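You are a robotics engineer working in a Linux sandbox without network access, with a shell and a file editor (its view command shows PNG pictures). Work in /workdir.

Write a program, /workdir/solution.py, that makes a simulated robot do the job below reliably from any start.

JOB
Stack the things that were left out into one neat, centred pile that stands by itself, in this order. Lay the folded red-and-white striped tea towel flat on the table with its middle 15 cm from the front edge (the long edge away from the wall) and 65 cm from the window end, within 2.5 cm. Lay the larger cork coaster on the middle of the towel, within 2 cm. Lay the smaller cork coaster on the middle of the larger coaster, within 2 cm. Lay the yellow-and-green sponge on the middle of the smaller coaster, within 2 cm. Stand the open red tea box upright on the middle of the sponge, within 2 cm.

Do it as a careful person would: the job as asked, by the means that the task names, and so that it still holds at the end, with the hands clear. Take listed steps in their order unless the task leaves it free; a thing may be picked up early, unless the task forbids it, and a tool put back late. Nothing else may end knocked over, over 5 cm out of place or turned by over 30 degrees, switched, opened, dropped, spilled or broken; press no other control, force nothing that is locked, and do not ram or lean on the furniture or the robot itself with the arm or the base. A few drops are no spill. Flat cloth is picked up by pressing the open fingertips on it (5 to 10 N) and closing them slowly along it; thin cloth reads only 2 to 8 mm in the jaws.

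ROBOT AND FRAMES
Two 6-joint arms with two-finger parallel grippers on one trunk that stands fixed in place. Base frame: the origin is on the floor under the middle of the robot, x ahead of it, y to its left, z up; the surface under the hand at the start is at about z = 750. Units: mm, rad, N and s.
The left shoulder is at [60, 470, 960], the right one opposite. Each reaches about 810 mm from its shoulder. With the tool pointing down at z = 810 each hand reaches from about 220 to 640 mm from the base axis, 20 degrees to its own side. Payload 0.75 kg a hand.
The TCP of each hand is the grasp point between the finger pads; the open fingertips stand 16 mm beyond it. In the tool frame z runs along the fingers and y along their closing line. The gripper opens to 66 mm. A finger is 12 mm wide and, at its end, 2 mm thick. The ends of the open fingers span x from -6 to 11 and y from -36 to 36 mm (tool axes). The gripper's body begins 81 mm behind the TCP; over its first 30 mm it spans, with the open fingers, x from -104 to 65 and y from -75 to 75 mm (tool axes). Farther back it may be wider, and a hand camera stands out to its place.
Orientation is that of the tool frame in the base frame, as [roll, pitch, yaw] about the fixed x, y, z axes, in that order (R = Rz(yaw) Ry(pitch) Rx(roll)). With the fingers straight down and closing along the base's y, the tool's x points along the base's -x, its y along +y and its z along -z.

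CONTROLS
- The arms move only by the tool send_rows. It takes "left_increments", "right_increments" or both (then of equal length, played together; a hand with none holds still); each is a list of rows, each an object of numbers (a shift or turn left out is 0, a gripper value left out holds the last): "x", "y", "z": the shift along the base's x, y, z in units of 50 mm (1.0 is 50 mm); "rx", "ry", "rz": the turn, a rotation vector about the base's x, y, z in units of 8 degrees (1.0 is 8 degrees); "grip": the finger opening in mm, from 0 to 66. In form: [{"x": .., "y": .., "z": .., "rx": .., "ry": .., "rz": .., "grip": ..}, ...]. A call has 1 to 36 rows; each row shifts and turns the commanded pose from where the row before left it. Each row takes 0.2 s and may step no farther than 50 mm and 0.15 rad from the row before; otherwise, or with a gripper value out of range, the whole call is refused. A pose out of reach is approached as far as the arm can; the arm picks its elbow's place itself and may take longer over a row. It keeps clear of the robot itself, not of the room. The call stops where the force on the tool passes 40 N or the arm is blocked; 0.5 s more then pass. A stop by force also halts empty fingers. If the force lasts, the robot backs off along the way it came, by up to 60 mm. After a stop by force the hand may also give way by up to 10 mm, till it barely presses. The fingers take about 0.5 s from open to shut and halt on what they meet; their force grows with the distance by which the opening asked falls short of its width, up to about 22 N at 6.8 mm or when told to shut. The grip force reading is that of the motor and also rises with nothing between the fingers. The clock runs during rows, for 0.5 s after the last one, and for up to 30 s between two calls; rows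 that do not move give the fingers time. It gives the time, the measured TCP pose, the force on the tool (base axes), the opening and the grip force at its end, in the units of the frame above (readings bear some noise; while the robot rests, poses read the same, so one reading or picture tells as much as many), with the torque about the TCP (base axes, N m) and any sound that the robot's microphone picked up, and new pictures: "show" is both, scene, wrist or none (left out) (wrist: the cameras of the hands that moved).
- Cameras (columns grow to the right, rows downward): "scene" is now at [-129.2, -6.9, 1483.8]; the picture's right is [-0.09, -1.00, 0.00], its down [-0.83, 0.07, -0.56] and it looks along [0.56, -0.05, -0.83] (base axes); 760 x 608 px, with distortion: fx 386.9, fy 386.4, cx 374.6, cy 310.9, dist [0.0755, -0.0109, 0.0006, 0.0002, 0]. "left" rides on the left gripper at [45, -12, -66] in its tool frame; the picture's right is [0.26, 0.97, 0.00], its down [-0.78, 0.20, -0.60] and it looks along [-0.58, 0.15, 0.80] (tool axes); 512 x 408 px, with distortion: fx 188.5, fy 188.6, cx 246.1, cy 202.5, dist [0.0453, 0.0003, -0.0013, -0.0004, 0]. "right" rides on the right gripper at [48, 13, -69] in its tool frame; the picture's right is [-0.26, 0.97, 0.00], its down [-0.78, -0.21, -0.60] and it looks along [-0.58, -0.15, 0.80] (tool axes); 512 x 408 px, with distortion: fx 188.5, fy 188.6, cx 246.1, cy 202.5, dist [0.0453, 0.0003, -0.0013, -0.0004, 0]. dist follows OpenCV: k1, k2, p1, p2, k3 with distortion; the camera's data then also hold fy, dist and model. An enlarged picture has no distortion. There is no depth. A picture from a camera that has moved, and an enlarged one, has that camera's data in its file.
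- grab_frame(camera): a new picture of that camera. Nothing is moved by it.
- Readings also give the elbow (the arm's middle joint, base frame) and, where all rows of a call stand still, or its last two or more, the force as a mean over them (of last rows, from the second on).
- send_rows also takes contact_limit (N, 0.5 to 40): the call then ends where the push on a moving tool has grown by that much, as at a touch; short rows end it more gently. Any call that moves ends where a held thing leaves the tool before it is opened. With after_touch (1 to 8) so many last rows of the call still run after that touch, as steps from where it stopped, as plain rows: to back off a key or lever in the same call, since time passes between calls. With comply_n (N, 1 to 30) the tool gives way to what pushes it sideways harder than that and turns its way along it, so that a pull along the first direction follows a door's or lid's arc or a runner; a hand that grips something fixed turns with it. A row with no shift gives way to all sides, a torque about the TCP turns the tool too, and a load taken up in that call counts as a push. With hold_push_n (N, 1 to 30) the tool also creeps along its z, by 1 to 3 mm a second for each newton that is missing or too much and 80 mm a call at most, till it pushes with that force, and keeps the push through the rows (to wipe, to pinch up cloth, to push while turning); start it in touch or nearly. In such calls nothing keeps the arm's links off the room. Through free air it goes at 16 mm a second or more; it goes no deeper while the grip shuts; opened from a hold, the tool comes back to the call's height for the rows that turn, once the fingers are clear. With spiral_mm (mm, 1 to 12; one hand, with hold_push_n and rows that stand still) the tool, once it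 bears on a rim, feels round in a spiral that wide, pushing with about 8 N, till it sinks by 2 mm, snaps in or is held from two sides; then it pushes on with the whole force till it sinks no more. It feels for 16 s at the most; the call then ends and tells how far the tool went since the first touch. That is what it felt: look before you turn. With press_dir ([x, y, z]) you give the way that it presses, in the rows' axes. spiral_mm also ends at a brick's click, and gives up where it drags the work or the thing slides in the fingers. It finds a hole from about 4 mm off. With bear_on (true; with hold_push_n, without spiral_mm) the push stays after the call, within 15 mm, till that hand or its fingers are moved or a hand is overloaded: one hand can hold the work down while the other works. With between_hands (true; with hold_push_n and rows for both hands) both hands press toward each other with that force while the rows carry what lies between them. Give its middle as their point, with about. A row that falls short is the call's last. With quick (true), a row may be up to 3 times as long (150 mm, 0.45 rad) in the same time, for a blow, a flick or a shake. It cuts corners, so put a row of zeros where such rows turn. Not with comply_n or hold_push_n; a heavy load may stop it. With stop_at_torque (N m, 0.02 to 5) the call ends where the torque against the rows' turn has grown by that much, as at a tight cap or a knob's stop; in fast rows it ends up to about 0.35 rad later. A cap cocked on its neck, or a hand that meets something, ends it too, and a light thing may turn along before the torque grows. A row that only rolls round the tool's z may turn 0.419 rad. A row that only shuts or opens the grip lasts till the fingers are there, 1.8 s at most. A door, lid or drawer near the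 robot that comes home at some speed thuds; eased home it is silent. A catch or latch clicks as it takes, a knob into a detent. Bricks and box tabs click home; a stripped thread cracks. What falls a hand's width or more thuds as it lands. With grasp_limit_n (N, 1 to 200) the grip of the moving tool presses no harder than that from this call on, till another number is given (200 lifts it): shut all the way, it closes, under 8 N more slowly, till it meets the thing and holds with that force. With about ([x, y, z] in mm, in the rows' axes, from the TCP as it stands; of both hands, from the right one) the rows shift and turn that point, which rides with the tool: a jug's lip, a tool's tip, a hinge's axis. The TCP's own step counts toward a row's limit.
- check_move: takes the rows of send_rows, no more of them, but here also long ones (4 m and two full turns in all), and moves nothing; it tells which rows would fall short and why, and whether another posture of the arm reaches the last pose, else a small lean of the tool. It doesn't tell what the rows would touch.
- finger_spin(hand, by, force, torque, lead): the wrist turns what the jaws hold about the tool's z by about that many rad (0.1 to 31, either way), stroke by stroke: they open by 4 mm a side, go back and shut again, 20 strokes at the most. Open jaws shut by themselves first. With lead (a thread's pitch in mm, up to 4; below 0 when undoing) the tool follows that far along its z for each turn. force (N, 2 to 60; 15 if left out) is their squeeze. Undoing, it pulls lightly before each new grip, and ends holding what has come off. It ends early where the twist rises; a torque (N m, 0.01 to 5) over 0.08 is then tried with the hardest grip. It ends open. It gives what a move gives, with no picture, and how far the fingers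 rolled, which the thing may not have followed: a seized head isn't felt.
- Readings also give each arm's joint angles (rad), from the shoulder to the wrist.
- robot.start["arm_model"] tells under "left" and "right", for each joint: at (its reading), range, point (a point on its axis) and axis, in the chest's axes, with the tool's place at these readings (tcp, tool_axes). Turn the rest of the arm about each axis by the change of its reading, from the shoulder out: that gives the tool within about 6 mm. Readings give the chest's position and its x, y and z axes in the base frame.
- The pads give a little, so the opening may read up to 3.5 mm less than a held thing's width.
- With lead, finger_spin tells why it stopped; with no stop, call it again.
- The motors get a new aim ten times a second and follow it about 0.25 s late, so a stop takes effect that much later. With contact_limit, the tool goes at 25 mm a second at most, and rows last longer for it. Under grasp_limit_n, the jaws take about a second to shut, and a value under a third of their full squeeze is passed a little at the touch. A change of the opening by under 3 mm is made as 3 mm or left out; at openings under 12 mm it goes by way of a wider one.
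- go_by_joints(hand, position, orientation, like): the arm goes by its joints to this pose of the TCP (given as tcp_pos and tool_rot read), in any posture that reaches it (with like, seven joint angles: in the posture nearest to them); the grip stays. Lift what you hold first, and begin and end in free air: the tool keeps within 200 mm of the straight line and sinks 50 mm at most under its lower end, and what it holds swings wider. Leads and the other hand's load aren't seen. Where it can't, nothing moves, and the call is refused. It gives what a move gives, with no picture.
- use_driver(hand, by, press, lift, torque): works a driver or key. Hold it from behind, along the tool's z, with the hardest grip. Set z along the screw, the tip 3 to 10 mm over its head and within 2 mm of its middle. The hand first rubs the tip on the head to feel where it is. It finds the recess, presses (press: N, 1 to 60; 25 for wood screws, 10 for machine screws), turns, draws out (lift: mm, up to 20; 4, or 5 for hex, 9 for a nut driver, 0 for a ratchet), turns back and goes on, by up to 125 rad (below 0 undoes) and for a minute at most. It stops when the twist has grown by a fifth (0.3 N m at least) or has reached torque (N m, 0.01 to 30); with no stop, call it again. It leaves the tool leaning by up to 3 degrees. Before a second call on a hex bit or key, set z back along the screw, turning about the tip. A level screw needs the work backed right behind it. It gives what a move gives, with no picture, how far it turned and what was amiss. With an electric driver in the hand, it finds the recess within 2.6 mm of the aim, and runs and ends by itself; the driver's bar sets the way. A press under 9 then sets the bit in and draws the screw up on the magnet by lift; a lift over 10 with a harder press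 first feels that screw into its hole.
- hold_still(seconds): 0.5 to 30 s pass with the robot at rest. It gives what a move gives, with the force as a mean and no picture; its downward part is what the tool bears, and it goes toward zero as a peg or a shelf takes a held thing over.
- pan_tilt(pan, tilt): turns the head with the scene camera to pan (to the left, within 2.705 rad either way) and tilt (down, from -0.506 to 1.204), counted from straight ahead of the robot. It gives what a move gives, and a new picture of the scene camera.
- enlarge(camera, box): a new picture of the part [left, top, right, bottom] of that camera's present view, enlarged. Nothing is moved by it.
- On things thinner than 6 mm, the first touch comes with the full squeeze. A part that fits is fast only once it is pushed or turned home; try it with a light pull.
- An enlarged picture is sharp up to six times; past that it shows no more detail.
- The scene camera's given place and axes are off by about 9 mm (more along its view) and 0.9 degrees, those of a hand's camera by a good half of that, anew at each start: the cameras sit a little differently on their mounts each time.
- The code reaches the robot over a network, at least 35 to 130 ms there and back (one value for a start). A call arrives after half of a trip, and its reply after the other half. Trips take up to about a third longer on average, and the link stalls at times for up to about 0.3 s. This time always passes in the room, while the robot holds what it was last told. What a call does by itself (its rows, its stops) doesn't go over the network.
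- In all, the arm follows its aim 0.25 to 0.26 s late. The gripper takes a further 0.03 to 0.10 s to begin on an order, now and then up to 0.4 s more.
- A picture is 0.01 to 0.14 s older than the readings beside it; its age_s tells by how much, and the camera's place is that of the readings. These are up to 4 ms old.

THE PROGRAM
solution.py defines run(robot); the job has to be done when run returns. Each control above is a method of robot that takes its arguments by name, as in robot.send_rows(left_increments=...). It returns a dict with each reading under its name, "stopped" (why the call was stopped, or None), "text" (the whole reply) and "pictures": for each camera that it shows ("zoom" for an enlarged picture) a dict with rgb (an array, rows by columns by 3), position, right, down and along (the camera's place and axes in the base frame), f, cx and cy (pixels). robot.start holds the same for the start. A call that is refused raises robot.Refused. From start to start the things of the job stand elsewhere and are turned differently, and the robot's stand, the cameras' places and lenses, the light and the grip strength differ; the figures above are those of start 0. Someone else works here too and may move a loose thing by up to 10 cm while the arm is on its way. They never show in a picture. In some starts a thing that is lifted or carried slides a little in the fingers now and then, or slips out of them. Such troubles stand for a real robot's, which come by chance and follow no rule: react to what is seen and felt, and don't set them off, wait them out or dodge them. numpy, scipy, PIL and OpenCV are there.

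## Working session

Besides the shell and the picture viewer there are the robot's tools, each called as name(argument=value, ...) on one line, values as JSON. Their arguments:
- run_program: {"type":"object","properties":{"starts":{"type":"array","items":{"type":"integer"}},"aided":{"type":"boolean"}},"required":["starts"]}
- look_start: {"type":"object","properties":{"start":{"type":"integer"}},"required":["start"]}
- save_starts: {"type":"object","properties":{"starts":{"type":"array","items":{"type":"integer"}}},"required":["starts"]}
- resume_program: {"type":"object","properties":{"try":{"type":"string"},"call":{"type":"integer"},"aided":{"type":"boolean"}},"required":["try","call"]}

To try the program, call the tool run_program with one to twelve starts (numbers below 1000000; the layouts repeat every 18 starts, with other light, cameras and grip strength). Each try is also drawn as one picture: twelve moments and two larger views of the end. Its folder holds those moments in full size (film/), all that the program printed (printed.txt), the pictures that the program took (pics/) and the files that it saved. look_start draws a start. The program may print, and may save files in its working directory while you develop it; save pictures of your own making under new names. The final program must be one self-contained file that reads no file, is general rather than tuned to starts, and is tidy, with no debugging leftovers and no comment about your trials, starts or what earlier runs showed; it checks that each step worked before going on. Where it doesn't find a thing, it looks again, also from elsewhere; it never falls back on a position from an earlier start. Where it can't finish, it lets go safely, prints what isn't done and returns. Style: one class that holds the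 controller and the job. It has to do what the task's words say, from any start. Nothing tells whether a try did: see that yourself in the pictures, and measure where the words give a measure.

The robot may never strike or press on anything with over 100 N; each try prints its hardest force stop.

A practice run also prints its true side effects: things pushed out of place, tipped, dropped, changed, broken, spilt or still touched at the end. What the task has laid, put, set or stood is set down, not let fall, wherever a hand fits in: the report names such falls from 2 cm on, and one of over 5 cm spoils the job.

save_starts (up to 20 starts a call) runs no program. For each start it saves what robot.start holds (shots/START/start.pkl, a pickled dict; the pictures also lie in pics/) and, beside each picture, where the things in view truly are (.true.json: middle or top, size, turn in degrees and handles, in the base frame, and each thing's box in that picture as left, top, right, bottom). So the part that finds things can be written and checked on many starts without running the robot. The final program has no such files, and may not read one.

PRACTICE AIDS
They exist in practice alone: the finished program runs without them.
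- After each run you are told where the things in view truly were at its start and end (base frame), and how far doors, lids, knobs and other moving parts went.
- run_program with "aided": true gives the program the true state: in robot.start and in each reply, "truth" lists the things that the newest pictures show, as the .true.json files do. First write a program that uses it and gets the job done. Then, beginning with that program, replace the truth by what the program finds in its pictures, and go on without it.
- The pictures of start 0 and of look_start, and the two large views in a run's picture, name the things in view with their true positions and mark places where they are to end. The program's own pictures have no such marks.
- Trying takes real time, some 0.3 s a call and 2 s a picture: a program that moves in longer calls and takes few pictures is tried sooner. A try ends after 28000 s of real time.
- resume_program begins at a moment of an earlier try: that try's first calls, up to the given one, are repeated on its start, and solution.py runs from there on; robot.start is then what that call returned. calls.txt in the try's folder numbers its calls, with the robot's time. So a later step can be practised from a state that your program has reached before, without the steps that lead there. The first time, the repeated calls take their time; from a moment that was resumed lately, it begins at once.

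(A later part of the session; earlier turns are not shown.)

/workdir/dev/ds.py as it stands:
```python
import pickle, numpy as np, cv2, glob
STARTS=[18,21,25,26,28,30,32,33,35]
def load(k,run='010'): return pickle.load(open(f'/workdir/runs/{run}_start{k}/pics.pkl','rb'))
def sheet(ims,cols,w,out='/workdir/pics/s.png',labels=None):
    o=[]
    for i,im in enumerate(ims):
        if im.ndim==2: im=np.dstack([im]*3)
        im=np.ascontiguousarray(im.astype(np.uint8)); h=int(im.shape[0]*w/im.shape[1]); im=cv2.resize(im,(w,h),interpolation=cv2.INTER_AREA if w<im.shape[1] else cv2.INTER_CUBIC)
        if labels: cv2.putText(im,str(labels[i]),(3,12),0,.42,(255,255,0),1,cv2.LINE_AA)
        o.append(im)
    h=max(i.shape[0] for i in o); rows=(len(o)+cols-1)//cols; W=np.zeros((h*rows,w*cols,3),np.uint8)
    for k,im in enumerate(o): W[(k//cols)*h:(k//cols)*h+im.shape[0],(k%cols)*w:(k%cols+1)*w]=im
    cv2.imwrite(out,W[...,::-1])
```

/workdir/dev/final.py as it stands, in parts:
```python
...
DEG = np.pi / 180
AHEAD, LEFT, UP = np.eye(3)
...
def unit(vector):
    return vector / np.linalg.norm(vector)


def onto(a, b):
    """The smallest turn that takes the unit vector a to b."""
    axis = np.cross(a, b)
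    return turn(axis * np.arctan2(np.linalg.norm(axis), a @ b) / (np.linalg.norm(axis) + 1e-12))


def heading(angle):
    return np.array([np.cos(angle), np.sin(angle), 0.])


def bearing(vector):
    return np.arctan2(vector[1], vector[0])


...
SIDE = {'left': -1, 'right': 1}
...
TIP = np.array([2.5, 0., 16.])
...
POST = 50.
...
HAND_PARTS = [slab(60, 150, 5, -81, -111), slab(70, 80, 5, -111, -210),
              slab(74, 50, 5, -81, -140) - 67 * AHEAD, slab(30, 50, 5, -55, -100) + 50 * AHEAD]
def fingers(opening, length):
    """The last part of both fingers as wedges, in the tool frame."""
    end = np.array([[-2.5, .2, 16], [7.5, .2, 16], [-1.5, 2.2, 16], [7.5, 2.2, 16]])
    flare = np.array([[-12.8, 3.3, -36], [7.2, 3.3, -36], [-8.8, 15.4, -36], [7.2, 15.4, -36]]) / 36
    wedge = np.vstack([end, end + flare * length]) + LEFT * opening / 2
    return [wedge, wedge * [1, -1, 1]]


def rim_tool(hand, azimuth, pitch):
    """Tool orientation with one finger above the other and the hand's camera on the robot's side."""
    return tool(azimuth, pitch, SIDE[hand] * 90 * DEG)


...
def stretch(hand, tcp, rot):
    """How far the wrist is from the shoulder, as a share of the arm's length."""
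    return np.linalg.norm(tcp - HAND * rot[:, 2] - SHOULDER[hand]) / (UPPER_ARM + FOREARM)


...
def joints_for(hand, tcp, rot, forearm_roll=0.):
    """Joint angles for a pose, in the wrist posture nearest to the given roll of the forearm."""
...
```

```bash
cd /workdir; sed -n 800,1180p dev/final.py
```

```text
        try:
            self.play({'left': [{}] * 8}, **pressing)
            for _ in range(3):
                tip, rot = self.pose('left')
                self.play({'left': rows_for(at_height(place - towel.at, 0), UP * spin, 10.) + [{}]}, **pressing)
                moved = at_height(self.pose('left')[0] - tip, 0)
                towel, spin = self.measure(TOWEL, towel.at + moved, turn(UP * spin) @ towel.rot, least=.25), 0.
                if not towel or apart(towel.at, place) < 5:
                    break
        finally:
            self.lift_off('left')

    def lay_towel(self, towel):
        """Slides the towel, which lies flat already, to its place and squares it to the table."""
        if self.goal is None:
            self.goal = self.find_goal(towel)
        self.slide_towel(towel, self.goal, -wrap(bearing(towel.rot[:, 0]), TOWEL.period))

    def follow_towel(self):
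        """Looks where the pile's towel is now, and tells how far that is from its place."""
        before = self.pile[0][1]
        now = self.measure(TOWEL, before.at, before.rot, 70., least=.3) or self.find(TOWEL)
        if apart(now.at, before.at) > 5:
            spin = turn(UP * wrap(bearing(now.rot[:, 0]) - bearing(before.rot[:, 0]), TOWEL.period))
            self.pile = [(kind, Record(at=now.at + spin @ (seen.at - before.at), rot=spin @ seen.rot))
                         for kind, seen in self.pile]
        return apart(now.at, self.goal)

    def keep_pile(self):
        """Draws the pile back by its towel if it has been shifted."""
        if self.pile and self.follow_towel() > CENTRED + 5:
            self.slide_towel(self.pile[0][1], self.goal)
            self.let_go()
            self.follow_towel()

    # ------------------------------------------------------------ carrying

    def take_hold(self, hand):
        self.holder, self.trail = hand, []
        self.check_hold(hand)

    def in_hand(self, hand, seen):
        """How a thing sits in the hand."""
        tip, rot = self.pose(hand)
        return Record(at=rot.T @ (seen.at - tip), rot=rot.T @ seen.rot)

    def carry(self, hand, kind, held, spin=0.):
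        """Carries the held thing low over the table, forth or back first, and lifts it only beside the pile.

        On the way it is turned by half of spin; the hand's orientation for the whole turn is returned.
        """
        tip, rot = self.pose(hand)
        (x, y, z), target = tip + rot @ held.at, self.top()
        side, high = np.clip(y, target[1] - 190, target[1] + 190), target[2] + kind.half + 26
        if side == y:
            way = [(x, y, high), (target[0], y, high)]
        else:
            way = [(x, y, z + 28), (target[0], y, z + 28), (target[0], side, z + 28), (target[0], side, high)]
        for leg, place in enumerate(way):
            turned = turn(UP * spin / 2 * min(leg, 1)) @ rot
            self.move(hand, place - turned @ held.at, turned, step=12., free=False)
        return turn(UP * spin) @ rot

    def watch(self, hand, kind, held, freedom=1.):
        """How the thing sits in the hand now, as far as the scene camera can tell."""
        tip, rot = self.pose(hand)
        rise, *tilt = freedom * np.array(kind.play)
        seen = self.measure(kind, tip + rot @ held.at, rot @ held.rot, 28., rise, tilt, least=.3)
        return self.in_hand(hand, seen) if seen else held

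    def lower(self, hand, kind, held, rot, normal, gaps, azimuth=None):
        """Lowers the held thing on to the pile by way of the gaps, correcting for how it sits."""
        for gap in gaps:
            rot = onto((rot @ held.rot)[:, 2], normal) @ rot
            if azimuth is not None:
                rot = turn(UP * wrap(azimuth - bearing((rot @ held.rot)[:, 0]), kind.period)) @ rot
            tip = self.top() + (depth(kind, rot @ held.rot) + gap) * UP - rot @ held.at
            if gap == gaps[-1]:
                self.move(hand, tip, rot, step=4., free=False)
            else:
                self.settle(hand, tip, rot, 2.5)
                held = self.watch(hand, kind, held, 1. if gap == gaps[0] else .3)
        return held

    # ------------------------------------------------------------ coasters

    def pinch_coaster(self, hand, coaster, azimuth, opening):
        """Takes a coaster by a free part of its rim, with the fingers nearly in its plane, and lifts it."""
        normal = coaster.rot[:, 2]
        rot, inward = onto(UP, normal) @ rim_tool(hand, azimuth, 20 * DEG), onto(UP, normal) @ heading(azimuth)
        self.swing_to(hand, at_height(coaster.at - 110 * inward + 60 * normal, 960), rot)
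        self.grip(hand, opening)
        for back, up, span in ((105, 50, 42.), (72, 10, 14.), (58, 3, 10.)):
            self.settle(hand, coaster.at - back * inward + up * normal, rot, span / 4, step=12.)
            self.hand_look(hand, COASTER, coaster, span)
        self.settle(hand, coaster.at - 40.5 * inward + .5 * normal, rot, 2., step=6.)
        self.grip(hand, *(width for width in (50, 38, 28, 20, 14, 0) if width < opening), wait=4, grasp_limit_n=200)
        self.take_hold(hand)
        self.underway = True
        self.move(hand, self.pose(hand)[0] + 50 * at_height(normal, 1), rot, step=10., free=False)
        return Record(at=41 * UP, rot=onto(UP, LEFT * SIDE[hand]))

    def set_down_coaster(self, hand, held, azimuth):
        """Lays the pinched coaster on the pile far rim first and draws the fingers out from it."""
        inward, rot = heading(azimuth), rim_tool(hand, azimuth, 24 * DEG)
        self.lower(hand, COASTER, held, rot, turn(24 * DEG * np.cross(UP, inward)) @ UP, (90, 14, -3))
        tip, rot = self.pose(hand)
        self.holder, self.underway = None, False
        self.move(hand, tip + 6 * inward, rot, count=15, grip=60, free=False)
        self.move(hand, tip - 25 * inward + 3 * UP, rot, step=5., free=False)
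        self.move(hand, tip - 35 * inward + 70 * UP, rot, grip=OPEN)
        self.swing_to(hand, tip - 35 * inward + 170 * UP, rim_tool(hand, azimuth, 50 * DEG))

    def lay_coaster(self, coaster):
        """Takes a coaster from the stand whose top it overhangs, or from where it has fallen."""
        if coaster.at[2] < RAISED:
            self.underway = True
            box = self.find(BOX)
            posts = self.stands + [box.at + k * lengthwise(box) + BOX.half * UP for k in (-40, 0, 40)]
            return (self.lay_leaning_coaster if tilt_of(coaster) > STEEP else self.lay_flat_coaster)(coaster, posts)
        held = self.pinch_coaster('left', coaster, bearing(coaster.at - SHOULDER['left']) - 13 * DEG, OPEN)
        rot = rim_tool('left', -50 * DEG, 24 * DEG)
        self.move('left', at_height(self.top(), self.pose('left')[0][2] - 20) - rot @ held.at, rot, free=False)
        self.set_down_coaster('left', held, -50 * DEG)

    # ------------------------------------------------------------ fallen coasters

    def lay_leaning_coaster(self, coaster, posts):
        """Pinches a coaster that leans on a stand by its side, with the hand that has room there."""
        normal, frame = coaster.rot[:, 2], onto(UP, coaster.rot[:, 2])

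        def ease_of_pinch(hand, aside):
            azimuth = bearing(normal) + aside * DEG
            tips = [coaster.at + frame @ (up * UP - back * heading(azimuth)) for back, up in ((41, 0), (105, 50))]
            room = room_for(hand, tips, frame @ rim_tool(hand, azimuth, 20 * DEG), posts)
            return room, room - abs(abs(aside) - 20 - .6 * tilt_of(coaster) / DEG) / 5

        def ease_of_laying(azimuth):
            tips = [self.top() - 37 * heading(azimuth) + 20 * UP]
            return room_for(hand, tips, rim_tool(hand, azimuth, 24 * DEG), posts) + abs(azimuth)

        hand, aside = max(product(SIDE, (-80, -65, -50, -35, 35, 50, 65, 80)), key=lambda way: ease_of_pinch(*way)[1])
        if ease_of_pinch(hand, aside)[0] < 0:
            raise RuntimeError('the hands have no room at the coaster')
        azimuth = max(SIDE[hand] * DEG * np.array([5, 20, 35, 50]), key=ease_of_laying)
        held = self.pinch_coaster(hand, coaster, bearing(normal) + aside * DEG, 26.)
        self.rise(hand, 980.)
        self.swing_to(hand, self.top() - 37 * heading(azimuth) + 190 * UP, rim_tool(hand, azimuth, 24 * DEG))
        self.set_down_coaster(hand, held, azimuth)

    def cork_under(self, coaster):
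        """The points of the pile's coaster, if this one lies on it, in this one's frame."""
        return [(body(COASTER, seen) - coaster.at) @ coaster.rot for _, seen in self.pile[1:]
                if apart(seen.at, coaster.at) < 60]

    def point_at(self, hand, coaster, spot, rot):
        """Brings the shut fingers to just above a spot at a flat coaster."""
        cork = reshaped(COASTER, np.vstack([COASTER.shape] + self.cork_under(coaster)))
        self.swing_to(hand, self.in_reach(hand, spot + 170 * UP, rot), rot)
        self.move(hand, self.in_reach(hand, spot + 125 * UP, rot), rot, grip=OPEN)
        self.hand_look(hand, cork, coaster, 42.)
        self.grip(hand, 0, grasp_limit_n=200)
        self.settle(hand, spot + 40 * UP, rot, 4., step=12.)
        self.hand_look(hand, cork, coaster, 14.)
        self.settle(hand, spot + 16 * UP, rot, 2.5, step=8.)

    def best_clasp(self, coaster, posts):
        """For each hand, its way outward from the coaster and how it leans; None if they have no room.

        The hands must be nearly level with each other, within reach and clear of the posts.
        """
        def leans(hand, angle):
            outward = heading((angle - 90 * SIDE[hand]) * DEG)
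            slope = abs(outward @ coaster.rot[:, 2])
            tips = [place + 55 * outward for place in (coaster.at, self.top())]
            for out, back in product((12, 22, 32), (0, 12, 24)):
                rot = Rotation.from_euler('xyz', [SIDE[hand] * out, -back, angle], True).as_matrix() @ DOWN
                yield Record(outward=outward, rot=rot, out=out, room=room_for(hand, tips, rot, posts),
                             strain=(abs(out - 24) + back + abs(angle) / 2 + 100 * slope) / 30)

        pairs = [(left, right) for angle in range(-60, 46, 15)
                 for left, right in product(leans('left', angle), leans('right', angle)) if left.out + right.out > 40]
        left, right = max(pairs, key=lambda pair: min(lean.room for lean in pair) - sum(lean.strain for lean in pair))
        return dict(left=left, right=right) if min(left.room, right.room) > 0 else None

    def make_room(self, coaster, posts):
        """Slides the towel out of the way or, once that is done, draws the coaster after it with a fingertip."""
        towel, aside = self.pile[0][1], self.goal - 55 * AHEAD
        if apart(towel.at, aside) > 25:
            return self.slide_towel(towel, aside)
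        way = unit(at_height(towel.at - coaster.at, 0))
        start = coaster.at + 28 * onto(UP, coaster.rot[:, 2]) @ way + COASTER.half * UP
        end = start + way * np.clip(apart(towel.at, coaster.at) - 130, 25, 90)
        hand, rot = max(product(SIDE, [tool(azimuth * DEG, pitch * DEG) for pitch in (75, 62, 50)
                                       for azimuth in (0, -20, 20, -40, 40, -60, 60)]),
                        key=lambda choice: room_for(choice[0], [start, end], choice[1], posts))
        if room_for(hand, [start, end], rot, posts) < 0:
            raise RuntimeError('the hands have no room at the coaster')
        self.point_at(hand, coaster, start, rot)
        for place in (start - 8 * UP, end - 8 * UP, end + 40 * UP):
            self.move(hand, place, rot, step=5., free=False)

    def clasp_coaster(self, coaster, clasp):
        """Sets the shut fingers of both hands down beside a coaster and presses them on its rim."""
        rims = {hand: coaster.at + 62 * onto(UP, coaster.rot[:, 2]) @ lean.outward for hand, lean in clasp.items()}
        for hand, lean in clasp.items():
            self.point_at(hand, coaster, rims[hand], lean.rot)
        for hand, lean in clasp.items():
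            self.move(hand, rims[hand] - (7 if self.cork_under(coaster) else 11) * UP, lean.rot, step=4., free=False)
        self.move_both({hand: UP * (self.tcp(hand)[0] - self.wish[hand][0] - 1) for hand in SIDE}, 4.)
        for inward in (13, 3, 3, 3, 3):
            self.move_both({hand: -inward * lean.outward for hand, lean in clasp.items()}, 3.)
            if sum((self.tcp(hand)[0] - self.wish[hand][0]) @ lean.outward for hand, lean in clasp.items()) > 8:
                return
        raise RuntimeError('the coaster is not between the hands')

    def lay_flat_coaster(self, coaster, posts):
        """Lifts a coaster that has no free rim between both hands and lays it on the pile."""
        coaster = self.measure(COASTER, coaster.at, coaster.rot, 12., 4., (8, 8), least=.2) or coaster
        clasp = self.best_clasp(coaster, posts)
        if not clasp:
            return self.make_room(coaster, posts)
        self.clasp_coaster(coaster, clasp)
        place = at_height(coaster.at, max(self.top()[2], coaster.at[2]) + 22)
        self.move_both({hand: place - coaster.at - 50 * UP * (onto(UP, coaster.rot[:, 2]) @ lean.outward)
                        for hand, lean in clasp.items()}, 6.)
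        for gap in (20, 8):
            seen = self.measure(COASTER, place, None, 20., 6., (10, 10), least=.2) or Record(at=place, rot=np.eye(3))
            if seen.at[2] < place[2] - 14:
                raise RuntimeError('the coaster has not come along')
            place = self.top() + (depth(COASTER, seen.rot) / 2 + gap) * UP
            self.move_both(dict.fromkeys(SIDE, place - seen.at), 6.)
        self.move_both({hand: 22 * lean.outward for hand, lean in clasp.items()}, 4.)
        self.underway = False

    # ------------------------------------------------------------ sponge

    def best_corner(self, sponge):
        """A top corner of the sponge and the tool's orientation for it.

        Best is one that faces the robot and the pile, within reach and clear of the coasters' stands.
        """
        options = []
        for signs in np.array([[1, 1, 0], [1, -1, 0], [-1, 1, 0], [-1, -1, 0]]):
            corner = sponge.at + sponge.rot @ (signs * [48, 33, 0]) + SPONGE.half * UP
            inward = heading(bearing(-sponge.rot @ signs))
            crowded = any(apart(corner, stand) < 130 for stand in self.stands)
            for pitch in (76, 64, 52):
                rot = tool(bearing(inward), pitch * DEG)
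                far = stretch('left', corner + 26 * inward + 50 * UP - rot @ TIP, rot) > .97
                options.append((pitch + inward @ [40, 12, 0] - 200 * crowded - 400 * far, corner, inward, rot))
        return max(options, key=lambda option: option[0])[1:]

    def take_sponge(self, sponge):
        """Pinches the sponge across a corner, as it is as wide as the open jaws."""
        corner, inward, rot = self.best_corner(sponge)
        self.swing_to('left', self.in_reach('left', corner + 150 * UP, rot), rot)
        self.grip('left', OPEN)
        for up, span in ((50, 42.), (12, 14.)):
            self.settle('left', corner + 20 * inward + up * UP, rot, span / 4)
            self.hand_look('left', SPONGE, sponge, span)
        self.settle('left', corner + 20 * inward - 24 * UP, rot, 2.5, step=6.)
        self.move('left', corner + 26 * inward - 24 * UP, rot, step=4., free=False)
        self.grip('left', 50, 38)
        if self.squeeze('left') < 2.8:
            self.grip('left', 33)
        self.take_hold('left')
        return self.in_hand('left', sponge)

    def release_sponge(self, held):
        """Backs out of the sponge's corner and sees that it doesn't cling to a finger."""
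        self.holder = None
        tip, rot = self.pose('left')
        outward = -heading(bearing(rot[:, 2]))
        for _ in range(3):
            self.grip('left', 46, 56, OPEN)
            lying = self.measure(SPONGE, self.top() + SPONGE.half * UP, rot @ held.rot, least=.25)
            self.move('left', tip + 14 * outward + 3 * UP, rot, step=4., free=False)
            self.move('left', tip + 22 * outward + 22 * UP, rot, step=6., free=False)
            again = lying and self.measure(SPONGE, lying.at, lying.rot, least=.25)
            if not lying or (again and apart(again.at, lying.at) < 9):
                return
            self.move('left', tip + 14 * outward, rot, step=6., free=False)
            self.move('left', tip, rot, step=4., free=False)
            self.grip('left', 50)
        raise RuntimeError('the sponge clings to a finger')

    def lay_sponge(self, sponge):
        """Lays the sponge along the table, turned so that the hand ends on its own side of the pile."""
        held = self.take_sponge(sponge)
        azimuth = bearing(self.pose('left')[1][:, 2])
        spin = wrap(azimuth - bearing(sponge.rot[:, 0]), 180 * DEG) - 90 * DEG - azimuth
        rot = self.carry('left', SPONGE, held, spin)
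        self.release_sponge(self.lower('left', SPONGE, held, rot, UP, (26, 12, 2), 90 * DEG))

    # ------------------------------------------------------------ tea box

    def aim_right_hand(self, rot):
        """Learns where the right hand really is from one look at the sponge on the pile."""
        above = self.top() + [-10, -70, 170]
        self.swing_to('right', self.in_reach('right', above, rot), rot)
        if self.right_aim is None:
            self.move('right', self.top() + [0, -25, 70], rot, grip=OPEN)
            self.hand_look('right', *self.pile[-1], 42.)
            self.right_aim = self.skew['right'], self.offset['right']
            self.move('right', self.in_reach('right', above, rot), rot)
        self.skew['right'], self.offset['right'] = self.right_aim

    def lay_box(self, box):
        """Carries the open box by its near wall and stands it along the sponge."""
        along = lengthwise(box)
        rot = tool(bearing(along), 62 * DEG)
        wall = box.at - 28 * np.cross(along, UP) + BOX.half * UP
        self.aim_right_hand(rot)
        self.move('right', self.in_reach('right', wall + 100 * UP, rot), rot, step=30.)
        self.move('right', wall + 50 * UP, rot, grip=42)
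        self.settle('right', wall + 18 * UP, rot, 2.5)
        self.confirm(BOX, box, 6)
        self.move('right', wall - 22 * UP, rot, step=6., free=False)
        self.grip('right', 0, wait=7, grasp_limit_n=10)
        self.take_hold('right')
        held = self.in_hand('right', box)
        rot = self.carry('right', BOX, held)
        self.lower('right', BOX, held, rot, UP, (26, 9, -3), bearing(self.pile[-1][1].rot[:, 0]))
        self.holder = None
        self.grip('right', 16, 23, 30)
        tip, rot = self.pose('right')
        self.move('right', tip + 60 * UP, rot, step=6., free=False)

    # ------------------------------------------------------------ the job

    def let_go(self):
        """Puts back what a hand still holds, the way it came, and takes the hands away."""
        holder, self.holder = self.holder, None
        if holder and self.holds(holder):
            for tip, rot in reversed(self.trail):
                self.move(holder, tip, rot, step=10., free=False)
            self.grip(holder, min(self.opening(holder) + 25, OPEN))
        for hand in SIDE:
            tip, rot = self.pose(hand)
            if tip[2] < 920:
                self.move(hand, self.in_reach(hand, tip - 45 * rot[:, 2], rot), rot, step=8., free=False)
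            self.park(hand)

    def stack(self, kind, lay):
        """Lays a thing on the pile, and anew until it is seen to lie centred there."""
        seen = None
        for _ in range(TRIES):
            try:
                if not seen and not self.underway:
                    self.keep_pile()
                lay(seen or self.find(kind))
            except RuntimeError as trouble:
                print('Looking again, as %s.' % trouble)
            self.let_go()
            seen = self.goal is not None and self.on_pile(kind)
            if seen and apart(seen.at, self.top()) < CENTRED and not self.underway:
                self.pile.append((kind, seen))
                return
        raise RuntimeError('the %s does not come to its place' % kind.name)

    def run(self):
        ways = [self.lay_towel, self.lay_coaster, self.lay_coaster, self.lay_sponge, self.lay_box]
        try:
            self.calibrate()
            for kind, lay in zip(ORDER, ways):
                self.stack(kind, lay)
            if self.follow_towel() > CENTRED + 10:
                raise RuntimeError('the pile has shifted from its place')
            print('The pile stands.')
        except RuntimeError as trouble:
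            with suppress(RuntimeError):
                self.let_go()
            print('Not done, as %s.' % trouble)
            for kind in ORDER[len(self.pile):]:
                print('Not in its place: %s.' % kind.name)


def run(robot):
    PileJob(robot).run()
```

```bash
cd /workdir; cat dev/mk.py; echo -----; cat dev/tail.py; echo -----; cat dev/x5.py; echo -----; cat dev/x6.py; echo ----; cat dev/ed.py; echo ---; cat dev/show.py; echo ---; cat dev/res.py
```

```text
import sys
s=open('/workdir/dev/final.py').read()
if 'clean' not in sys.argv:
    s+=open('/workdir/dev/tail.py').read()
    for f in sys.argv[1:]: s+='\n'+open(f).read()
open('/workdir/solution.py','w').write(s); compile(s,'solution.py','exec')
-----


# ======== development tail (not part of the final program) ========
import re, pickle, traceback, time
np.set_printoptions(precision=1, suppress=True, linewidth=200)
_LOG, _VIEWS, _T = [], [], {}
def _say(*a): _LOG.append(re.sub(r'\[ +', '[', re.sub(' +', ' ', ' '.join(str(x) for x in a))))
_fit, _make, _edge = fit, make_view, table_edge
def make_view(p):
    v = _make(p); v.no = len(_VIEWS); _VIEWS.append(dict(picture=p, fits=[], state=_T.get('state'), truth=_T.get('truth'), call=_T.get('n'))); return v
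def fit(view, mask, parts, at, rot, *a, **k):
    r = _fit(view, mask, parts, at, rot, *a, **k); V = _VIEWS[view.no]
    V['blind'] = np.packbits(view.blind > 0); V['cam'] = (view.position, view.axes)
    V['fits'].append(dict(px=[outline(view, r.at + p @ r.rot.T)[1] for p in parts], at=r.at, rot=r.rot, at0=at, rot0=rot, support=r.support, share=r.share)); return r
def table_edge(*a, **k):
    r = _edge(*a, **k); _say('   edge', r.at, r.normal * 100); return r
def _brief(x):
    if isinstance(x, Record):
        if hasattr(x, 'name'): return x.name
        if hasattr(x, 'no'): return 'view%d' % x.no
        if hasattr(x, 'at'): return '<%s yaw %.0f tilt %.1f%s>' % (x.at, bearing(x.rot[:, 0]) / DEG, np.arccos(np.clip(x.rot[2, 2], -1, 1)) / DEG, ' sup %.2f sh %.2f' % (x.support, x.share) if hasattr(x, 'share') else '')
    if isinstance(x, np.ndarray) and x.ndim == 2: return 'R'
    if isinstance(x, dict): return ' '.join('%s out %s z %s w %.0f' % (h[0], l.outward[:2], l.rot[:, 2] * 100, l.room) for h, l in x.items())
    if isinstance(x, list): return '[' + ', '.join(_brief(y) for y in x) + ']'
    return str(x)
def _true(kind, near):
    c = [t for t in _T.get('truth') or [] if kind.name in t['name']]
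    if not c: return ''
    t = min(c, key=lambda t: np.linalg.norm(np.array(t['centre']) - near)); return 'TRUE %s yaw %s tilt %s' % (t['centre'], t.get('yaw'), t.get('tilt'))
def _wrap(name):
    f = getattr(PileJob, name)
    def g(self, *a, **k):
        if name.startswith(('lay_', 'take_s', 'pinch', 'slide', 'let_go', 'lower', 'clasp', 'make_room', 'point_at', 'set_down', 'release')): _say('==', name, *map(_brief, [x for x in a[:3] if not isinstance(x, list)]))
        try: r = f(self, *a, **k)
        except Exception as e:
            if not getattr(e, 'told', 0): _say('!!', name, repr(e)); e.told = 1
            raise
        if name in ('move', 'swing_to', 'grip'):
            h = a[0]; _say('  #%d' % _T['n'], name, h[0], self.pose(h)[0], '' if name == 'grip' else self.pose(h)[0] - a[1], 'F', np.round(self.state[h + '_wrist_force']), 'op', self.opening(h), self.state[h + '_grasp_force'], np.round(self.joints(h) / DEG).astype(int))
        elif name == 'move_both':
            for h in SIDE: _say('  #%d' % _T['n'], 'both', h[0], self.pose(h)[0], self.tcp(h)[0] - self.wish[h][0], 'F', np.round(self.state[h + '_wrist_force']))
        elif name == 'measure': _say(' v%d measure' % (len(_VIEWS) - 1), a[0].name, 'exp', a[1], _brief(r), _true(a[0], a[1]))
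        elif name == 'hand_look': F = _VIEWS[-1]['fits'][-1]; _say(' v%d look' % (len(_VIEWS) - 1), a[1].name, 'off', self.offset[a[0]], 'skew', turn_of(self.skew[a[0]]) / DEG, 'sup %.2f sh %.2f' % (F['support'], F['share']), 'mount %.2f' % self.mount[a[0]].share, self.mount[a[0]].at)
        elif name == 'calibrate': _say('head', turn_of(self.head_turn) / DEG * 10, self.head_shift)
        elif name in ('find_goal', 'watch'): _say('  ', name, _brief(r))
        elif name == 'measure_fallen': _say('  ', name, _brief(a[0]), '->', r and '%s n %s hover %.0f' % (r.at, r.rot[:, 2] * 100, self.hover(r)))
        return r
    setattr(PileJob, name, g)
for _n in [n for n in vars(PileJob) if n in ('move', 'swing_to', 'grip', 'measure', 'hand_look', 'hand_view', 'calibrate', 'find_goal', 'watch', 'slide_towel', 'let_go', 'lower') or n.startswith(('lay_', 'take_s', 'pinch', 'clasp_c', 'move_both', 'make_room', 'point_at', 'set_down', 'release', 'measure_fallen'))]: _wrap(_n)
_call = PileJob.call
def _logged(self, control, **k):
    r = _call(self, control, **k); _T['n'] = _T.get('n', 0) + 1; _T['state'] = {k: v for k, v in self.state.items() if k not in ('pictures', 'text', 'truth', 'arm_model')}
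    if r.get('pictures'): _T['truth'] = r.get('truth')
    if r.get('stopped'): _say('  STOP', r['stopped'][:75], '|', r['text'][:0])
    if 'sound' in r and r['sound']: _say('  SOUND', r['sound'])
    return r
PileJob.call = _logged
def run(robot):
    job = PileJob(robot)
    try: (EXPERIMENT if 'EXPERIMENT' in globals() else PileJob.run)(job)
    except Exception: _say(traceback.format_exc()); print(traceback.format_exc()[-400:])
    finally:
        _say('t', job.state['t']); open('log.txt', 'w').write('\n'.join(_LOG) + '\n')
        for V in _VIEWS: V['picture'] = dict(V['picture'], rgb=cv2.imencode('.png', V['picture']['rgb'])[1])
        pickle.dump(_VIEWS, open('views.pkl', 'wb'))
-----
def EXPERIMENT(job):
    job.let_go()
    for h in SIDE: job.grip(h, OPEN)
    job.calibrate()
    towel = job.find(TOWEL); job.goal = at_height(towel.at, TABLE); job.pile = [(TOWEL, towel)]
    x0 = round((towel.at[0] - 150) / 50) * 50
    T = [np.array(t['centre']) for t in _T['truth'] if 'towel' in t['name']][0]; d = at_height(towel.at - T, 0)
    job.stands = [np.array([x0 + 300, -100, 848.]) + d, np.array([x0 + 350, 70, 853.]) + d]
    job.survey()
    if not any(t['centre'][2] > 840 for t in _T['truth'] if 'coaster' in t['name']): job.pile.append((COASTER, job.measure(COASTER, job.top() + 3 * UP)))
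    job.underway = True
    try:
        job.stack(COASTER, job.lay_coaster); print('laid'); job.keep_pile()
    except RuntimeError as e: print('FAILED', e)
-----
def EXPERIMENT(job):
    rng = np.random.RandomState(int(abs(job.tcp('left')[0].sum()) * 10))
    done, play = set(), job.play
    def slipping(rows, **k):
        own = rows.get('left', [])
        if job.holder == 'left' and job.underway and len(own) > 11 and len(job.pile) not in done:
            done.add(len(job.pile)); n = int(rng.uniform(.3, .95) * len(own)); _say('== opening in row', n, 'of', len(own))
            own[n]['grip'] = 14.; play({'left': own[:n + 3]}); job.aim['left'] = job.tcp('left'); job.grip('left', 0)
            job.check_hold('left')
        return play(rows, **k)
    job.play = slipping
    del ORDER[3:]
    job.run()
----
import re
P='/workdir/dev/final.py'
def rep(a,b,n=1):
    s=open(P).read(); assert s.count(a)>=1,('missing',a[:60]); assert n==0 or s.count(a)==n,('count',s.count(a),a[:60]); open(P,'w').write(s.replace(a,b))
def fn(name,new):
    """replace a def (module level or method) by new text"""
    s=open(P).read(); m=re.search(r'^( *)def %s\(.*\n'%name,s,re.M); assert m,name; ind=m.group(1)
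    e=re.compile(r'\n+(?= {0,%d}[^ \n)])'%len(ind)).search(s,m.end()); end=e.start()+1 if e else len(s)
    new=new.strip('\n')
    if not new: end=e.end()
    open(P,'w').write(s[:m.start()]+(new+'\n' if new else '')+s[end:])
---
# python3 dev/show.py RUNDIR cols width v1 v2-v5 ...
import sys; sys.path.insert(0,'/workdir/dev')
from ds import *
def views(run):
    V=pickle.load(open(f'/workdir/runs/{run}/views.pkl','rb'))
    for v in V: v['picture']['rgb']=cv2.imdecode(v['picture']['rgb'],1)
    return V
def drawn(v):
    im=v['picture']['rgb'].copy()
    if 'blind' in v:
        b=np.unpackbits(v['blind'])[:im.shape[0]*im.shape[1]].reshape(im.shape[:2]); cv2.drawContours(im,cv2.findContours(b,cv2.RETR_LIST,cv2.CHAIN_APPROX_NONE)[0],-1,(60,60,255),1)
    for f in v['fits']:
        for px in f['px']:
            for p in px[::2]: cv2.circle(im,tuple(np.int32(np.round(p))),1,(0,255,255),-1)
    return im
if __name__=='__main__':
    ims=[];lab=[]; cols,w=int(sys.argv[1]),int(sys.argv[2])
    for a in sys.argv[3:]:
        if '_' in a: V=views(a); r=a; continue
        for i in (range(int(a.split('-')[0]),min(int(a.split('-')[1])+1,len(V))) if '-' in a else [int(a)]):
            ims.append(drawn(V[i])); lab.append(f'{r[-8:]} v{i} '+' '.join('%.2f'%f['share'] for f in V[i]['fits']))
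    sheet(ims,cols,w,labels=lab)
---
# python3 dev/res.py RUNPREFIX : troubles per run
import sys,glob,pickle,numpy as np,re
for d in sorted(sum((glob.glob(f'/workdir/runs/{a}*') for a in sys.argv[1:]),[])):
    L=open(d+'/log.txt').read().split('\n')
    print(d.split('/')[-1], [(i,l[:80]) for i,l in enumerate(L) if l.startswith(('!!',' STOP',' SOUND'))], L[-2])
```

```bash
cd /workdir; python3 dev/mk.py dev/x5.py; ls runs | tail -30; cat runs/030_start75/calls.txt | sed -n 38,52p
```

```text
024_start7
025_start11
026_start25
026_start28
026_start54
026_start55
026_start58
026_start9
027_start25
027_start28
027_start54
027_start55
027_start58
027_start9
028_start65
028_start66
028_start67
028_start68
028_start69
028_start70
029_start69
029_start71
029_start72
029_start73
029_start81
029_start82
030_start74
030_start75
030_start76
030_start82
38 41.6 s grab_frame
39 43.3 s send_rows
40 46.1 s send_rows
41 47.8 s send_rows
42 50.1 s send_rows
43 52.3 s send_rows
44 53.6 s send_rows
45 56.6 s go_by_joints
46 56.6 s enlarge
47 56.8 s enlarge
48 56.9 s enlarge
49 58.0 s pan_tilt
50 58.1 s enlarge
51 58.2 s enlarge
52 58.3 s enlarge
```

resume_program(try="runs/030_start75", call=45, aided=true)

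```text
start 75: the program ran to its end; ended at 100 s after 75 calls; force stops 0; side effects: mat was dropped, not set down; coaster was let fall 7 cm into its place; picture: runs/031_start75/film.png
truly, at the start (base frame, mm): folded tea towel middle [375.0, 234.0, 758.0], turned -168.0 degrees; table top [630.0, 150.0, 750.0], turned -90.0 degrees; coaster middle [550.0, -100.0, 848.0], turned -90.0 degrees; coaster middle [600.0, 70.0, 853.0], turned -90.0 degrees; sponge middle [616.0, 193.0, 766.0]; tea box middle [370.0, -247.0, 789.0], turned -90.0 degrees; mug middle [560.0, -82.0, 797.0], turned 90.0 degrees; milk jug middle [618.0, 70.0, 800.0], turned 0.0 degrees
truly, at the end (base frame, mm): folded tea towel middle [398.0, 47.0, 758.0], turned -180.0 degrees; table top [630.0, 150.0, 750.0], turned -90.0 degrees; coaster middle [514.0, -67.0, 798.0], turned -107.0 degrees; coaster middle [600.0, 70.0, 853.0], turned -90.0 degrees; sponge middle [616.0, 193.0, 766.0]; tea box middle [370.0, -247.0, 789.0], turned -90.0 degrees; mug middle [570.0, 445.0, 797.0], turned 110.0 degrees; paper straw middle [573.0, 631.0, 858.0], turned -84.0 degrees; tall glass middle [590.0, 550.0, 825.0], turned -90.0 degrees; paper straw middle [585.0, 635.0, 858.0], turned -50.0 degrees; paper straw middle [597.0, 648.0, 858.0], turned -26.0 degrees; paper straw middle [600.0, 657.0, 858.0], turned -14.0 degrees; cocoa biscuit middle [605.0, -459.0, 761.0], turned -90.0 degrees; paper straw middle [598.0, 671.0, 858.0], turned 15.0 degrees; cocoa biscuit middle [605.0, -511.0, 761.0], turned -86.0 degrees; pint glass middle [570.0, 661.0, 825.0], turned -90.0 degrees
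Looking again, as the hands have no room at the coaster.
Looking again, as the hands have no room at the coaster.
Looking again, as the hands have no room at the coaster.
Looking again, as the hands have no room at the coaster.
Looking again, as the hands have no room at the coaster.
Looking again, as the hands have no room at the coaster.
Looking again, as the hands have no room at the coaster.
FAILED the coaster does not come to its place
```

```bash
cd /workdir; head -40 runs/031_start75/log.txt | cut -c1-220; ls runs/031_start75/film
```

```text
== let_go
 #1 grip l [320.5 429.7 1057.6] F [6. -1. -4.] op 66.0 0.1 [8 -18 106 0 91 9]
 #2 grip r [318.4 -432. 1055.6] F [1. 1. 1.] op 66.0 0.1 [8 -19 107 0 91 9]
 v6 measure sponge exp [612.8 183.8 758.8] <[609.4 181.3 761.7] yaw 90 tilt 0.0 sup 1.00 sh 1.00> TRUE [616.0, 193.0, 766.0] yaw None tilt None
head [-2.3 10.7 4.7] [0. 0. 4.3]
 v8 measure tea towel exp [392.9 35.3 758.6] <[393. 33.5 758.6] yaw 1 tilt 0.4 sup 0.61 sh 0.61> TRUE [398.0, 47.0, 758.0] yaw -180.0 tilt 0
 v11 measure coaster exp [604.9 60.7 844.3] <[595.5 58.6 851. ] yaw -0 tilt 0.2 sup 1.00 sh 1.00> TRUE [600.0, 70.0, 853.0] yaw -90.0 tilt 0
 v12 measure coaster exp [604.9 60.7 844.3] <[593.7 58.4 849.3] yaw 40 tilt 95.7 sup 1.00 sh 1.00> TRUE [600.0, 70.0, 853.0] yaw -90.0 tilt 0
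 measure_fallen <[604.9 60.7 844.3] yaw -0 tilt 0.5 sup 1.00 sh 1.00> -> [595.5 58.6 851. ] n [-0.3 -0.1 100. ] hover 0
 v13 measure coaster exp [506.2 -78.2 800.9] <[508.9 -80.7 798.4] yaw -13 tilt 28.5 sup 0.94 sh 0.94> TRUE [514.0, -67.0, 798.0] yaw -107.0 tilt 73
 v14 measure coaster exp [506.2 -78.2 800.9] <[507.3 -78.7 797.9] yaw -180 tilt 72.8 sup 0.93 sh 0.93> TRUE [514.0, -67.0, 798.0] yaw -107.0 tilt 73
 measure_fallen <[506.2 -78.2 800.9] yaw -2 tilt 28.4 sup 0.94 sh 0.94> -> [507.3 -78.7 797.9] n [-79.8 52.5 29.6] hover 0
== lay_coaster <[507.3 -78.7 797.9] yaw -180 tilt 72.8 sup 0.93 sh 0.93>
 v16 measure tea box exp [365. -259.8 788.9] <[363.9 -259.5 789. ] yaw 90 tilt 0.1 sup 0.86 sh 0.86> TRUE [370.0, -247.0, 789.0] yaw -90.0 tilt 0
== lay_leaning_coaster <[507.3 -78.7 797.9] yaw -180 tilt 72.8 sup 0.93 sh 0.93>
!! lay_leaning_coaster RuntimeError('the hands have no room at the coaster')
== let_go
 v17 measure tea towel exp [393. 33.5 758.6] <[391.7 36.9 758.5] yaw -0 tilt 0.8 sup 0.77 sh 0.77> TRUE [398.0, 47.0, 758.0] yaw -180.0 tilt 0
 v18 measure coaster exp [393. 33.5 770.1] None TRUE [514.0, -67.0, 798.0] yaw -107.0 tilt 73
 v20 measure coaster exp [605.1 60.7 844.2] <[595.2 58.5 851.3] yaw 1 tilt 0.2 sup 1.00 sh 1.00> TRUE [600.0, 70.0, 853.0] yaw -90.0 tilt 0
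 v21 measure coaster exp [605.1 60.7 844.2] <[593.6 58.4 849.4] yaw 36 tilt 95.7 sup 1.00 sh 1.00> TRUE [600.0, 70.0, 853.0] yaw -90.0 tilt 0
 measure_fallen <[605.1 60.7 844.2] yaw -0 tilt 0.5 sup 1.00 sh 1.00> -> [595.2 58.5 851.3] n [-0.3 -0.2 100. ] hover 0
 v22 measure coaster exp [505.9 -78.2 801.2] <[508.7 -80.6 798.6] yaw -13 tilt 28.6 sup 0.93 sh 0.93> TRUE [514.0, -67.0, 798.0] yaw -107.0 tilt 73
 v23 measure coaster exp [505.9 -78.2 801.2] <[507.3 -78.7 797.9] yaw -180 tilt 72.9 sup 0.93 sh 0.93> TRUE [514.0, -67.0, 798.0] yaw -107.0 tilt 73
 measure_fallen <[505.9 -78.2 801.2] yaw -2 tilt 28.8 sup 0.95 sh 0.95> -> [507.3 -78.7 797.9] n [-79.9 52.4 29.5] hover 0
== lay_coaster <[507.3 -78.7 797.9] yaw -180 tilt 72.9 sup 0.93 sh 0.93>
 v25 measure tea box exp [365.1 -259.8 788.9] <[363.9 -259.4 789. ] yaw 90 tilt 0.1 sup 0.87 sh 0.87> TRUE [370.0, -247.0, 789.0] yaw -90.0 tilt 0
== lay_leaning_coaster <[507.3 -78.7 797.9] yaw -180 tilt 72.9 sup 0.93 sh 0.93>
!! lay_leaning_coaster RuntimeError('the hands have no room at the coaster')
== let_go
 v26 measure tea towel exp [393. 33.5 758.6] <[392.7 33.6 758.6] yaw 1 tilt 0.7 sup 0.63 sh 0.63> TRUE [398.0, 47.0, 758.0] yaw -180.0 tilt 0
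 v27 measure coaster exp [393. 33.5 770.1] None TRUE [514.0, -67.0, 798.0] yaw -107.0 tilt 73
 v29 measure coaster exp [604.8 60.7 844.4] <[595.2 58.5 851.3] yaw 1 tilt 0.2 sup 1.00 sh 1.00> TRUE [600.0, 70.0, 853.0] yaw -90.0 tilt 0
 v30 measure coaster exp [604.8 60.7 844.4] <[593.6 58.4 849.3] yaw 37 tilt 95.7 sup 1.00 sh 1.00> TRUE [600.0, 70.0, 853.0] yaw -90.0 tilt 0
 measure_fallen <[604.8 60.7 844.4] yaw -0 tilt 0.6 sup 1.00 sh 1.00> -> [595.2 58.5 851.3] n [-0.3 -0.2 100. ] hover 0
 v31 measure coaster exp [506. -78.3 801.1] <[508.7 -80.6 798.6] yaw -13 tilt 28.6 sup 0.94 sh 0.94> TRUE [514.0, -67.0, 798.0] yaw -107.0 tilt 73
 v32 measure coaster exp [506. -78.3 801.1] <[507.2 -78.7 797.9] yaw -180 tilt 72.8 sup 0.93 sh 0.93> TRUE [514.0, -67.0, 798.0] yaw -107.0 tilt 73
 measure_fallen <[506. -78.3 801.1] yaw -2 tilt 28.7 sup 0.94 sh 0.94> -> [507.2 -78.7 797.9] n [-79.9 52.4 29.5] hover 0
== lay_coaster <[507.2 -78.7 797.9] yaw -180 tilt 72.8 sup 0.93 sh 0.93>
 v34 measure tea box exp [365. -259.8 788.9] <[363.8 -259.4 789. ] yaw 90 tilt 0.1 sup 0.88 sh 0.88> TRUE [370.0, -247.0, 789.0] yaw -90.0 tilt 0
00_0s.png
01_19s.png
02_31s.png
03_50s.png
04_61s.png
05_66s.png
06_69s.png
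07_77s.png
08_81s.png
09_88s.png
10_93s.png
11_100s.png
```

View /workdir/runs/031_start75/film.png

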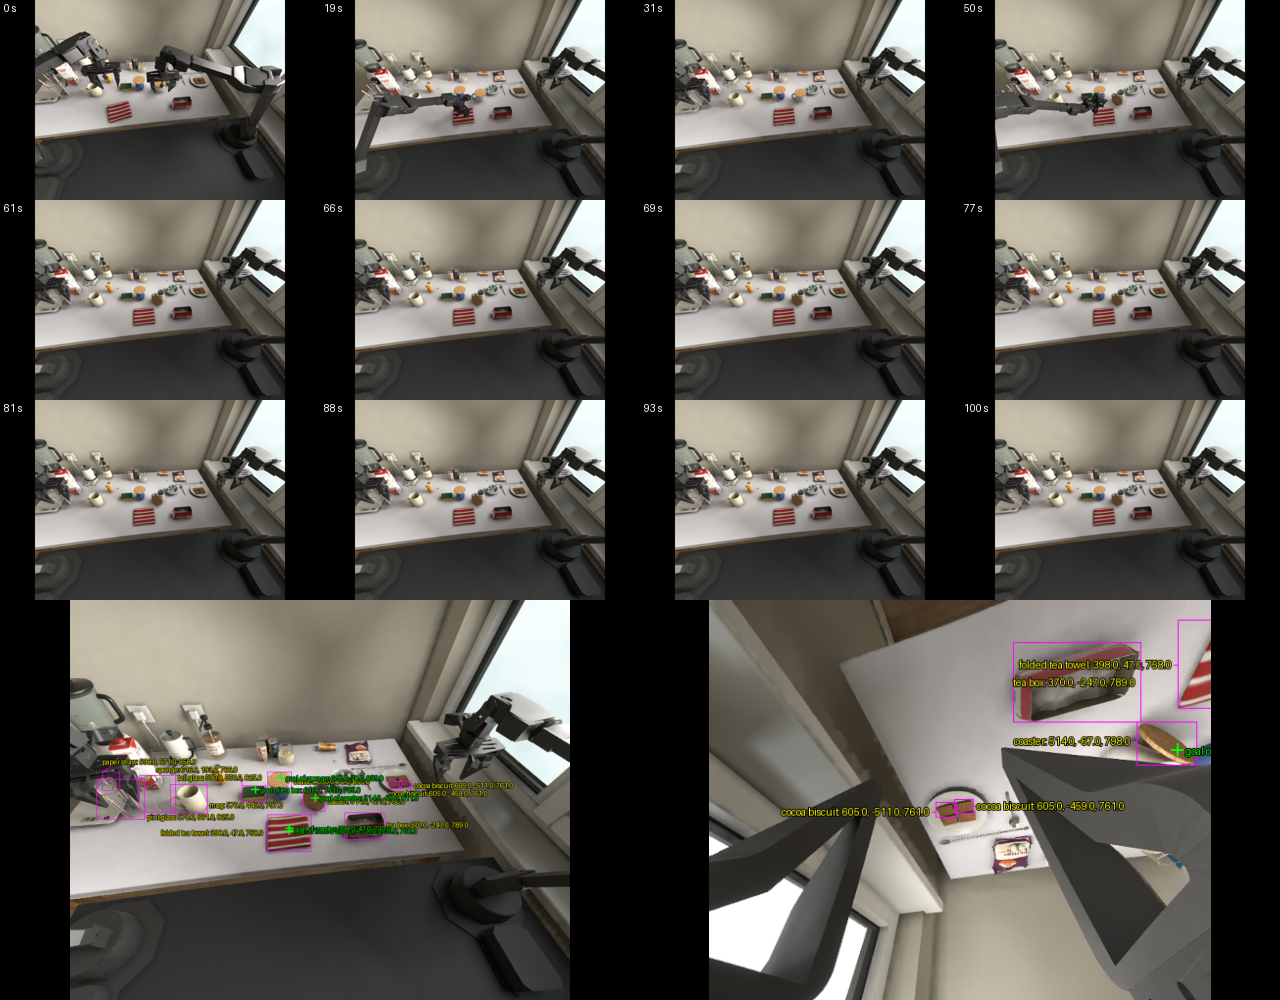

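```bash
cd /workdir/dev; cat > t16.py <<'E'
from final import *
np.set_printoptions(precision=1,suppress=True,linewidth=200)
def test(at,n,stands,box):
    n=unit(np.array(n,float)); at=np.array(at,float); frame=onto(UP,n)
    posts=[np.array(s,float) for s in stands]+[np.array(box,float)+k*LEFT+39*UP for k in (-40,0,40)]
    for hand in SIDE:
        for aside in (-80,-65,-50,-35,-20,0,20,35,50,65,80):
            az=bearing(n)+aside*DEG
            tips=[at+frame@(up*UP-back*heading(az)) for back,up in ((41,0),(105,50))]
            rot=frame@rim_tool(hand,az,20*DEG)
            corners = np.vstack(fingers(0, 90) + HAND_PARTS)[::2]
            offsets = (np.vstack([corners, corners * .7 + TIP * .3]) - TIP) @ rot.T
            points = np.vstack([tip + offsets for tip in tips])
            gaps = [np.maximum(np.linalg.norm((points - post)[:, :2], axis=1) - POST, points[:, 2] - post[2]).min() for post in posts]
            print(hand,aside,'z',rot[:,2]*100,'tip',tips[0],'gaps',np.array(gaps),'stretch',[round(stretch(hand,t-rot@TIP,rot),2) for t in tips],'low %.0f'%points[:,2].min(), np.round(joints_for(hand,tips[0]-rot@TIP,rot)/DEG))
test([507.3,-78.7,797.9],[-79.8,52.5,29.6],[[545,-113,848],[595,57,853]],[363.9,-259.5,789])
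E
python3 t16.py
```

```text
left -80 z [ 74.1  62.  -25.7] tip [ 486.9 -113.6  804.7] gaps [  8.2 151.9 -11.4 -19.1 -33.8] stretch [np.float64(1.27), np.float64(1.28)] low 725 [ 70.  86.  13. -72. 106. -90.]
left -65 z [ 64.3  59.7 -48.1] tip [ 491.2 -112.6  814.5] gaps [  4.2 149.5   4.  -32.2 -24.2] stretch [np.float64(1.27), np.float64(1.27)] low 766 [ 68.  81.  13. -59. 106. -85.]
left -50 z [ 51.9  52.  -67.8] tip [ 496.6 -109.2  823.1] gaps [ -1.  144.5  21.6   5.6 -14.9] stretch [np.float64(1.26), np.float64(1.26)] low 810 [ 65.  77.  13. -45. 104. -81.]
left -35 z [ 37.9  39.6 -83.6] tip [ 502.7 -103.8  830. ] gaps [ -6.6 118.2  46.2  24.6  24.6] stretch [np.float64(1.24), np.float64(1.24)] low 827 [ 61.  74.  13. -32. 102. -78.]
left -20 z [ 23.1  23.3 -94.5] tip [509.1 -96.7 834.7] gaps [-11.5  87.5  66.4  63.2  46.5] stretch [np.float64(1.22), np.float64(1.21)] low 833 [ 57.  72.  13. -19.  99. -75.]
left 0 z [  4.1  -2.7 -99.9] tip [517.4 -85.4 837.1] gaps [-10.9  53.8 108.5 104.7  77.5] stretch [np.float64(1.18), np.float64(1.16)] low 837 [ 51.  71.  13.  -1.  94. -72.]
left 20 z [-12.2 -30.4 -94.5] tip [524.5 -73.3 834.7] gaps [ -9.2  27.8 156.7 131.1 116.1] stretch [np.float64(1.14), np.float64(1.11)] low 836 [ 44.  71.  13.  18.  88. -72.]
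left 35 z [-21.4 -50.5 -83.6] tip [528.5 -64.5 830. ] gaps [ -2.8   2.4 198.1 165.3 139.5] stretch [np.float64(1.11), np.float64(1.06)] low 831 [ 40.  74.  13.  32.  84. -73.]
left 50 z [-27.2 -68.3 -67.8] tip [531.1 -56.7 823.1] gaps [  4.4 -15.9 240.7 207.7 177. ] stretch [np.float64(1.08), np.float64(1.02)] low 824 [ 36.  77.  13.  46.  80. -75.]
left 65 z [-29.3 -82.6 -48.1] tip [532.  -50.5 814.5] gaps [ 10.9 -36.9 248.1 215.8 185.9] stretch [np.float64(1.05), np.float64(0.99)] low 792 [ 33.  82.  13.  61.  76. -78.]
left 80 z [-27.6 -92.6 -25.7] tip [531.3 -46.1 804.7] gaps [ 16.1 -34.8 252.2 219.7 189.4] stretch [np.float64(1.03), np.float64(0.97)] low 760 [ 31.  87.  13.  77.  74. -83.]
right -80 z [ 74.1  62.  -25.7] tip [ 486.9 -113.6  804.7] gaps [  5.6 150.5  -7.9 -14.4 -32.5] stretch [np.float64(0.6), np.float64(0.47)] low 760 [ 40.  42. 118.  -0. -55.  13.]
right -65 z [ 64.3  59.7 -48.1] tip [ 491.2 -112.6  814.5] gaps [  0.7 146.4  25.9   4.2 -11.9] stretch [np.float64(0.62), np.float64(0.5)] low 792 [ 38.  34. 115.  -9. -30.  14.]
right -50 z [ 51.9  52.  -67.8] tip [ 496.6 -109.2  823.1] gaps [ -5.  138.9  50.2  26.7  26.7] stretch [np.float64(0.68), np.float64(0.59)] low 824 [ 37.  30. 106. -59.  -7.  59.]
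right -35 z [ 37.9  39.6 -83.6] tip [ 502.7 -103.8  830. ] gaps [-10.3 107.8  72.2  64.6  39.5] stretch [np.float64(0.76), np.float64(0.71)] low 831 [ 38.  33.  92.  12.  23. -17.]
right -20 z [ 23.1  23.3 -94.5] tip [509.1 -96.7 834.7] gaps [-12.3  75.7 101.8  87.8  56.3] stretch [np.float64(0.86), np.float64(0.84)] low 836 [ 39.  40.  72.   3.  49. -13.]
right 0 z [  4.1  -2.7 -99.9] tip [517.4 -85.4 837.1] gaps [-10.9  51.1 152.2 118.3  87.7] stretch [np.float64(1.0), np.float64(1.01)] low 837 [ 41.  66.  19.  -3.  94. -16.]
right 20 z [-12.2 -30.4 -94.5] tip [524.5 -73.3 834.7] gaps [ -4.9  21.1 189.8 156.4 125.8] stretch [np.float64(1.12), np.float64(1.17)] low 833 [ 43.  71.  13.  -9. 113. -22.]
right 35 z [-21.4 -50.5 -83.6] tip [528.5 -64.5 830. ] gaps [  2.1  -6.9 220.3 186.9 156. ] stretch [np.float64(1.21), np.float64(1.27)] low 827 [ 45.  74.  13. -14. 123. -28.]
right 50 z [-27.2 -68.3 -67.8] tip [531.1 -56.7 823.1] gaps [  8.9 -37.1 246.1 214.  184.2] stretch [np.float64(1.28), np.float64(1.35)] low 810 [ 47.  77.  13. -22. 133. -35.]
right 65 z [-29.3 -82.6 -48.1] tip [532.  -50.5 814.5] gaps [ 14.6 -30.3 251.1 218.7 188.7] stretch [np.float64(1.33), np.float64(1.41)] low 766 [ 48.  81.  13. -32. 141. -46.]
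right 80 z [-27.6 -92.6 -25.7] tip [531.3 -46.1 804.7] gaps [ 18.6 -33.6 253.6 220.9 190.4] stretch [np.float64(1.36), np.float64(1.45)] low 725 [ 50.  85.  13. -46. 147. -61.]
```

```bash
cd /workdir; python3 dev/show.py 1 900 031_start75 14
```

```text
(no output)
```

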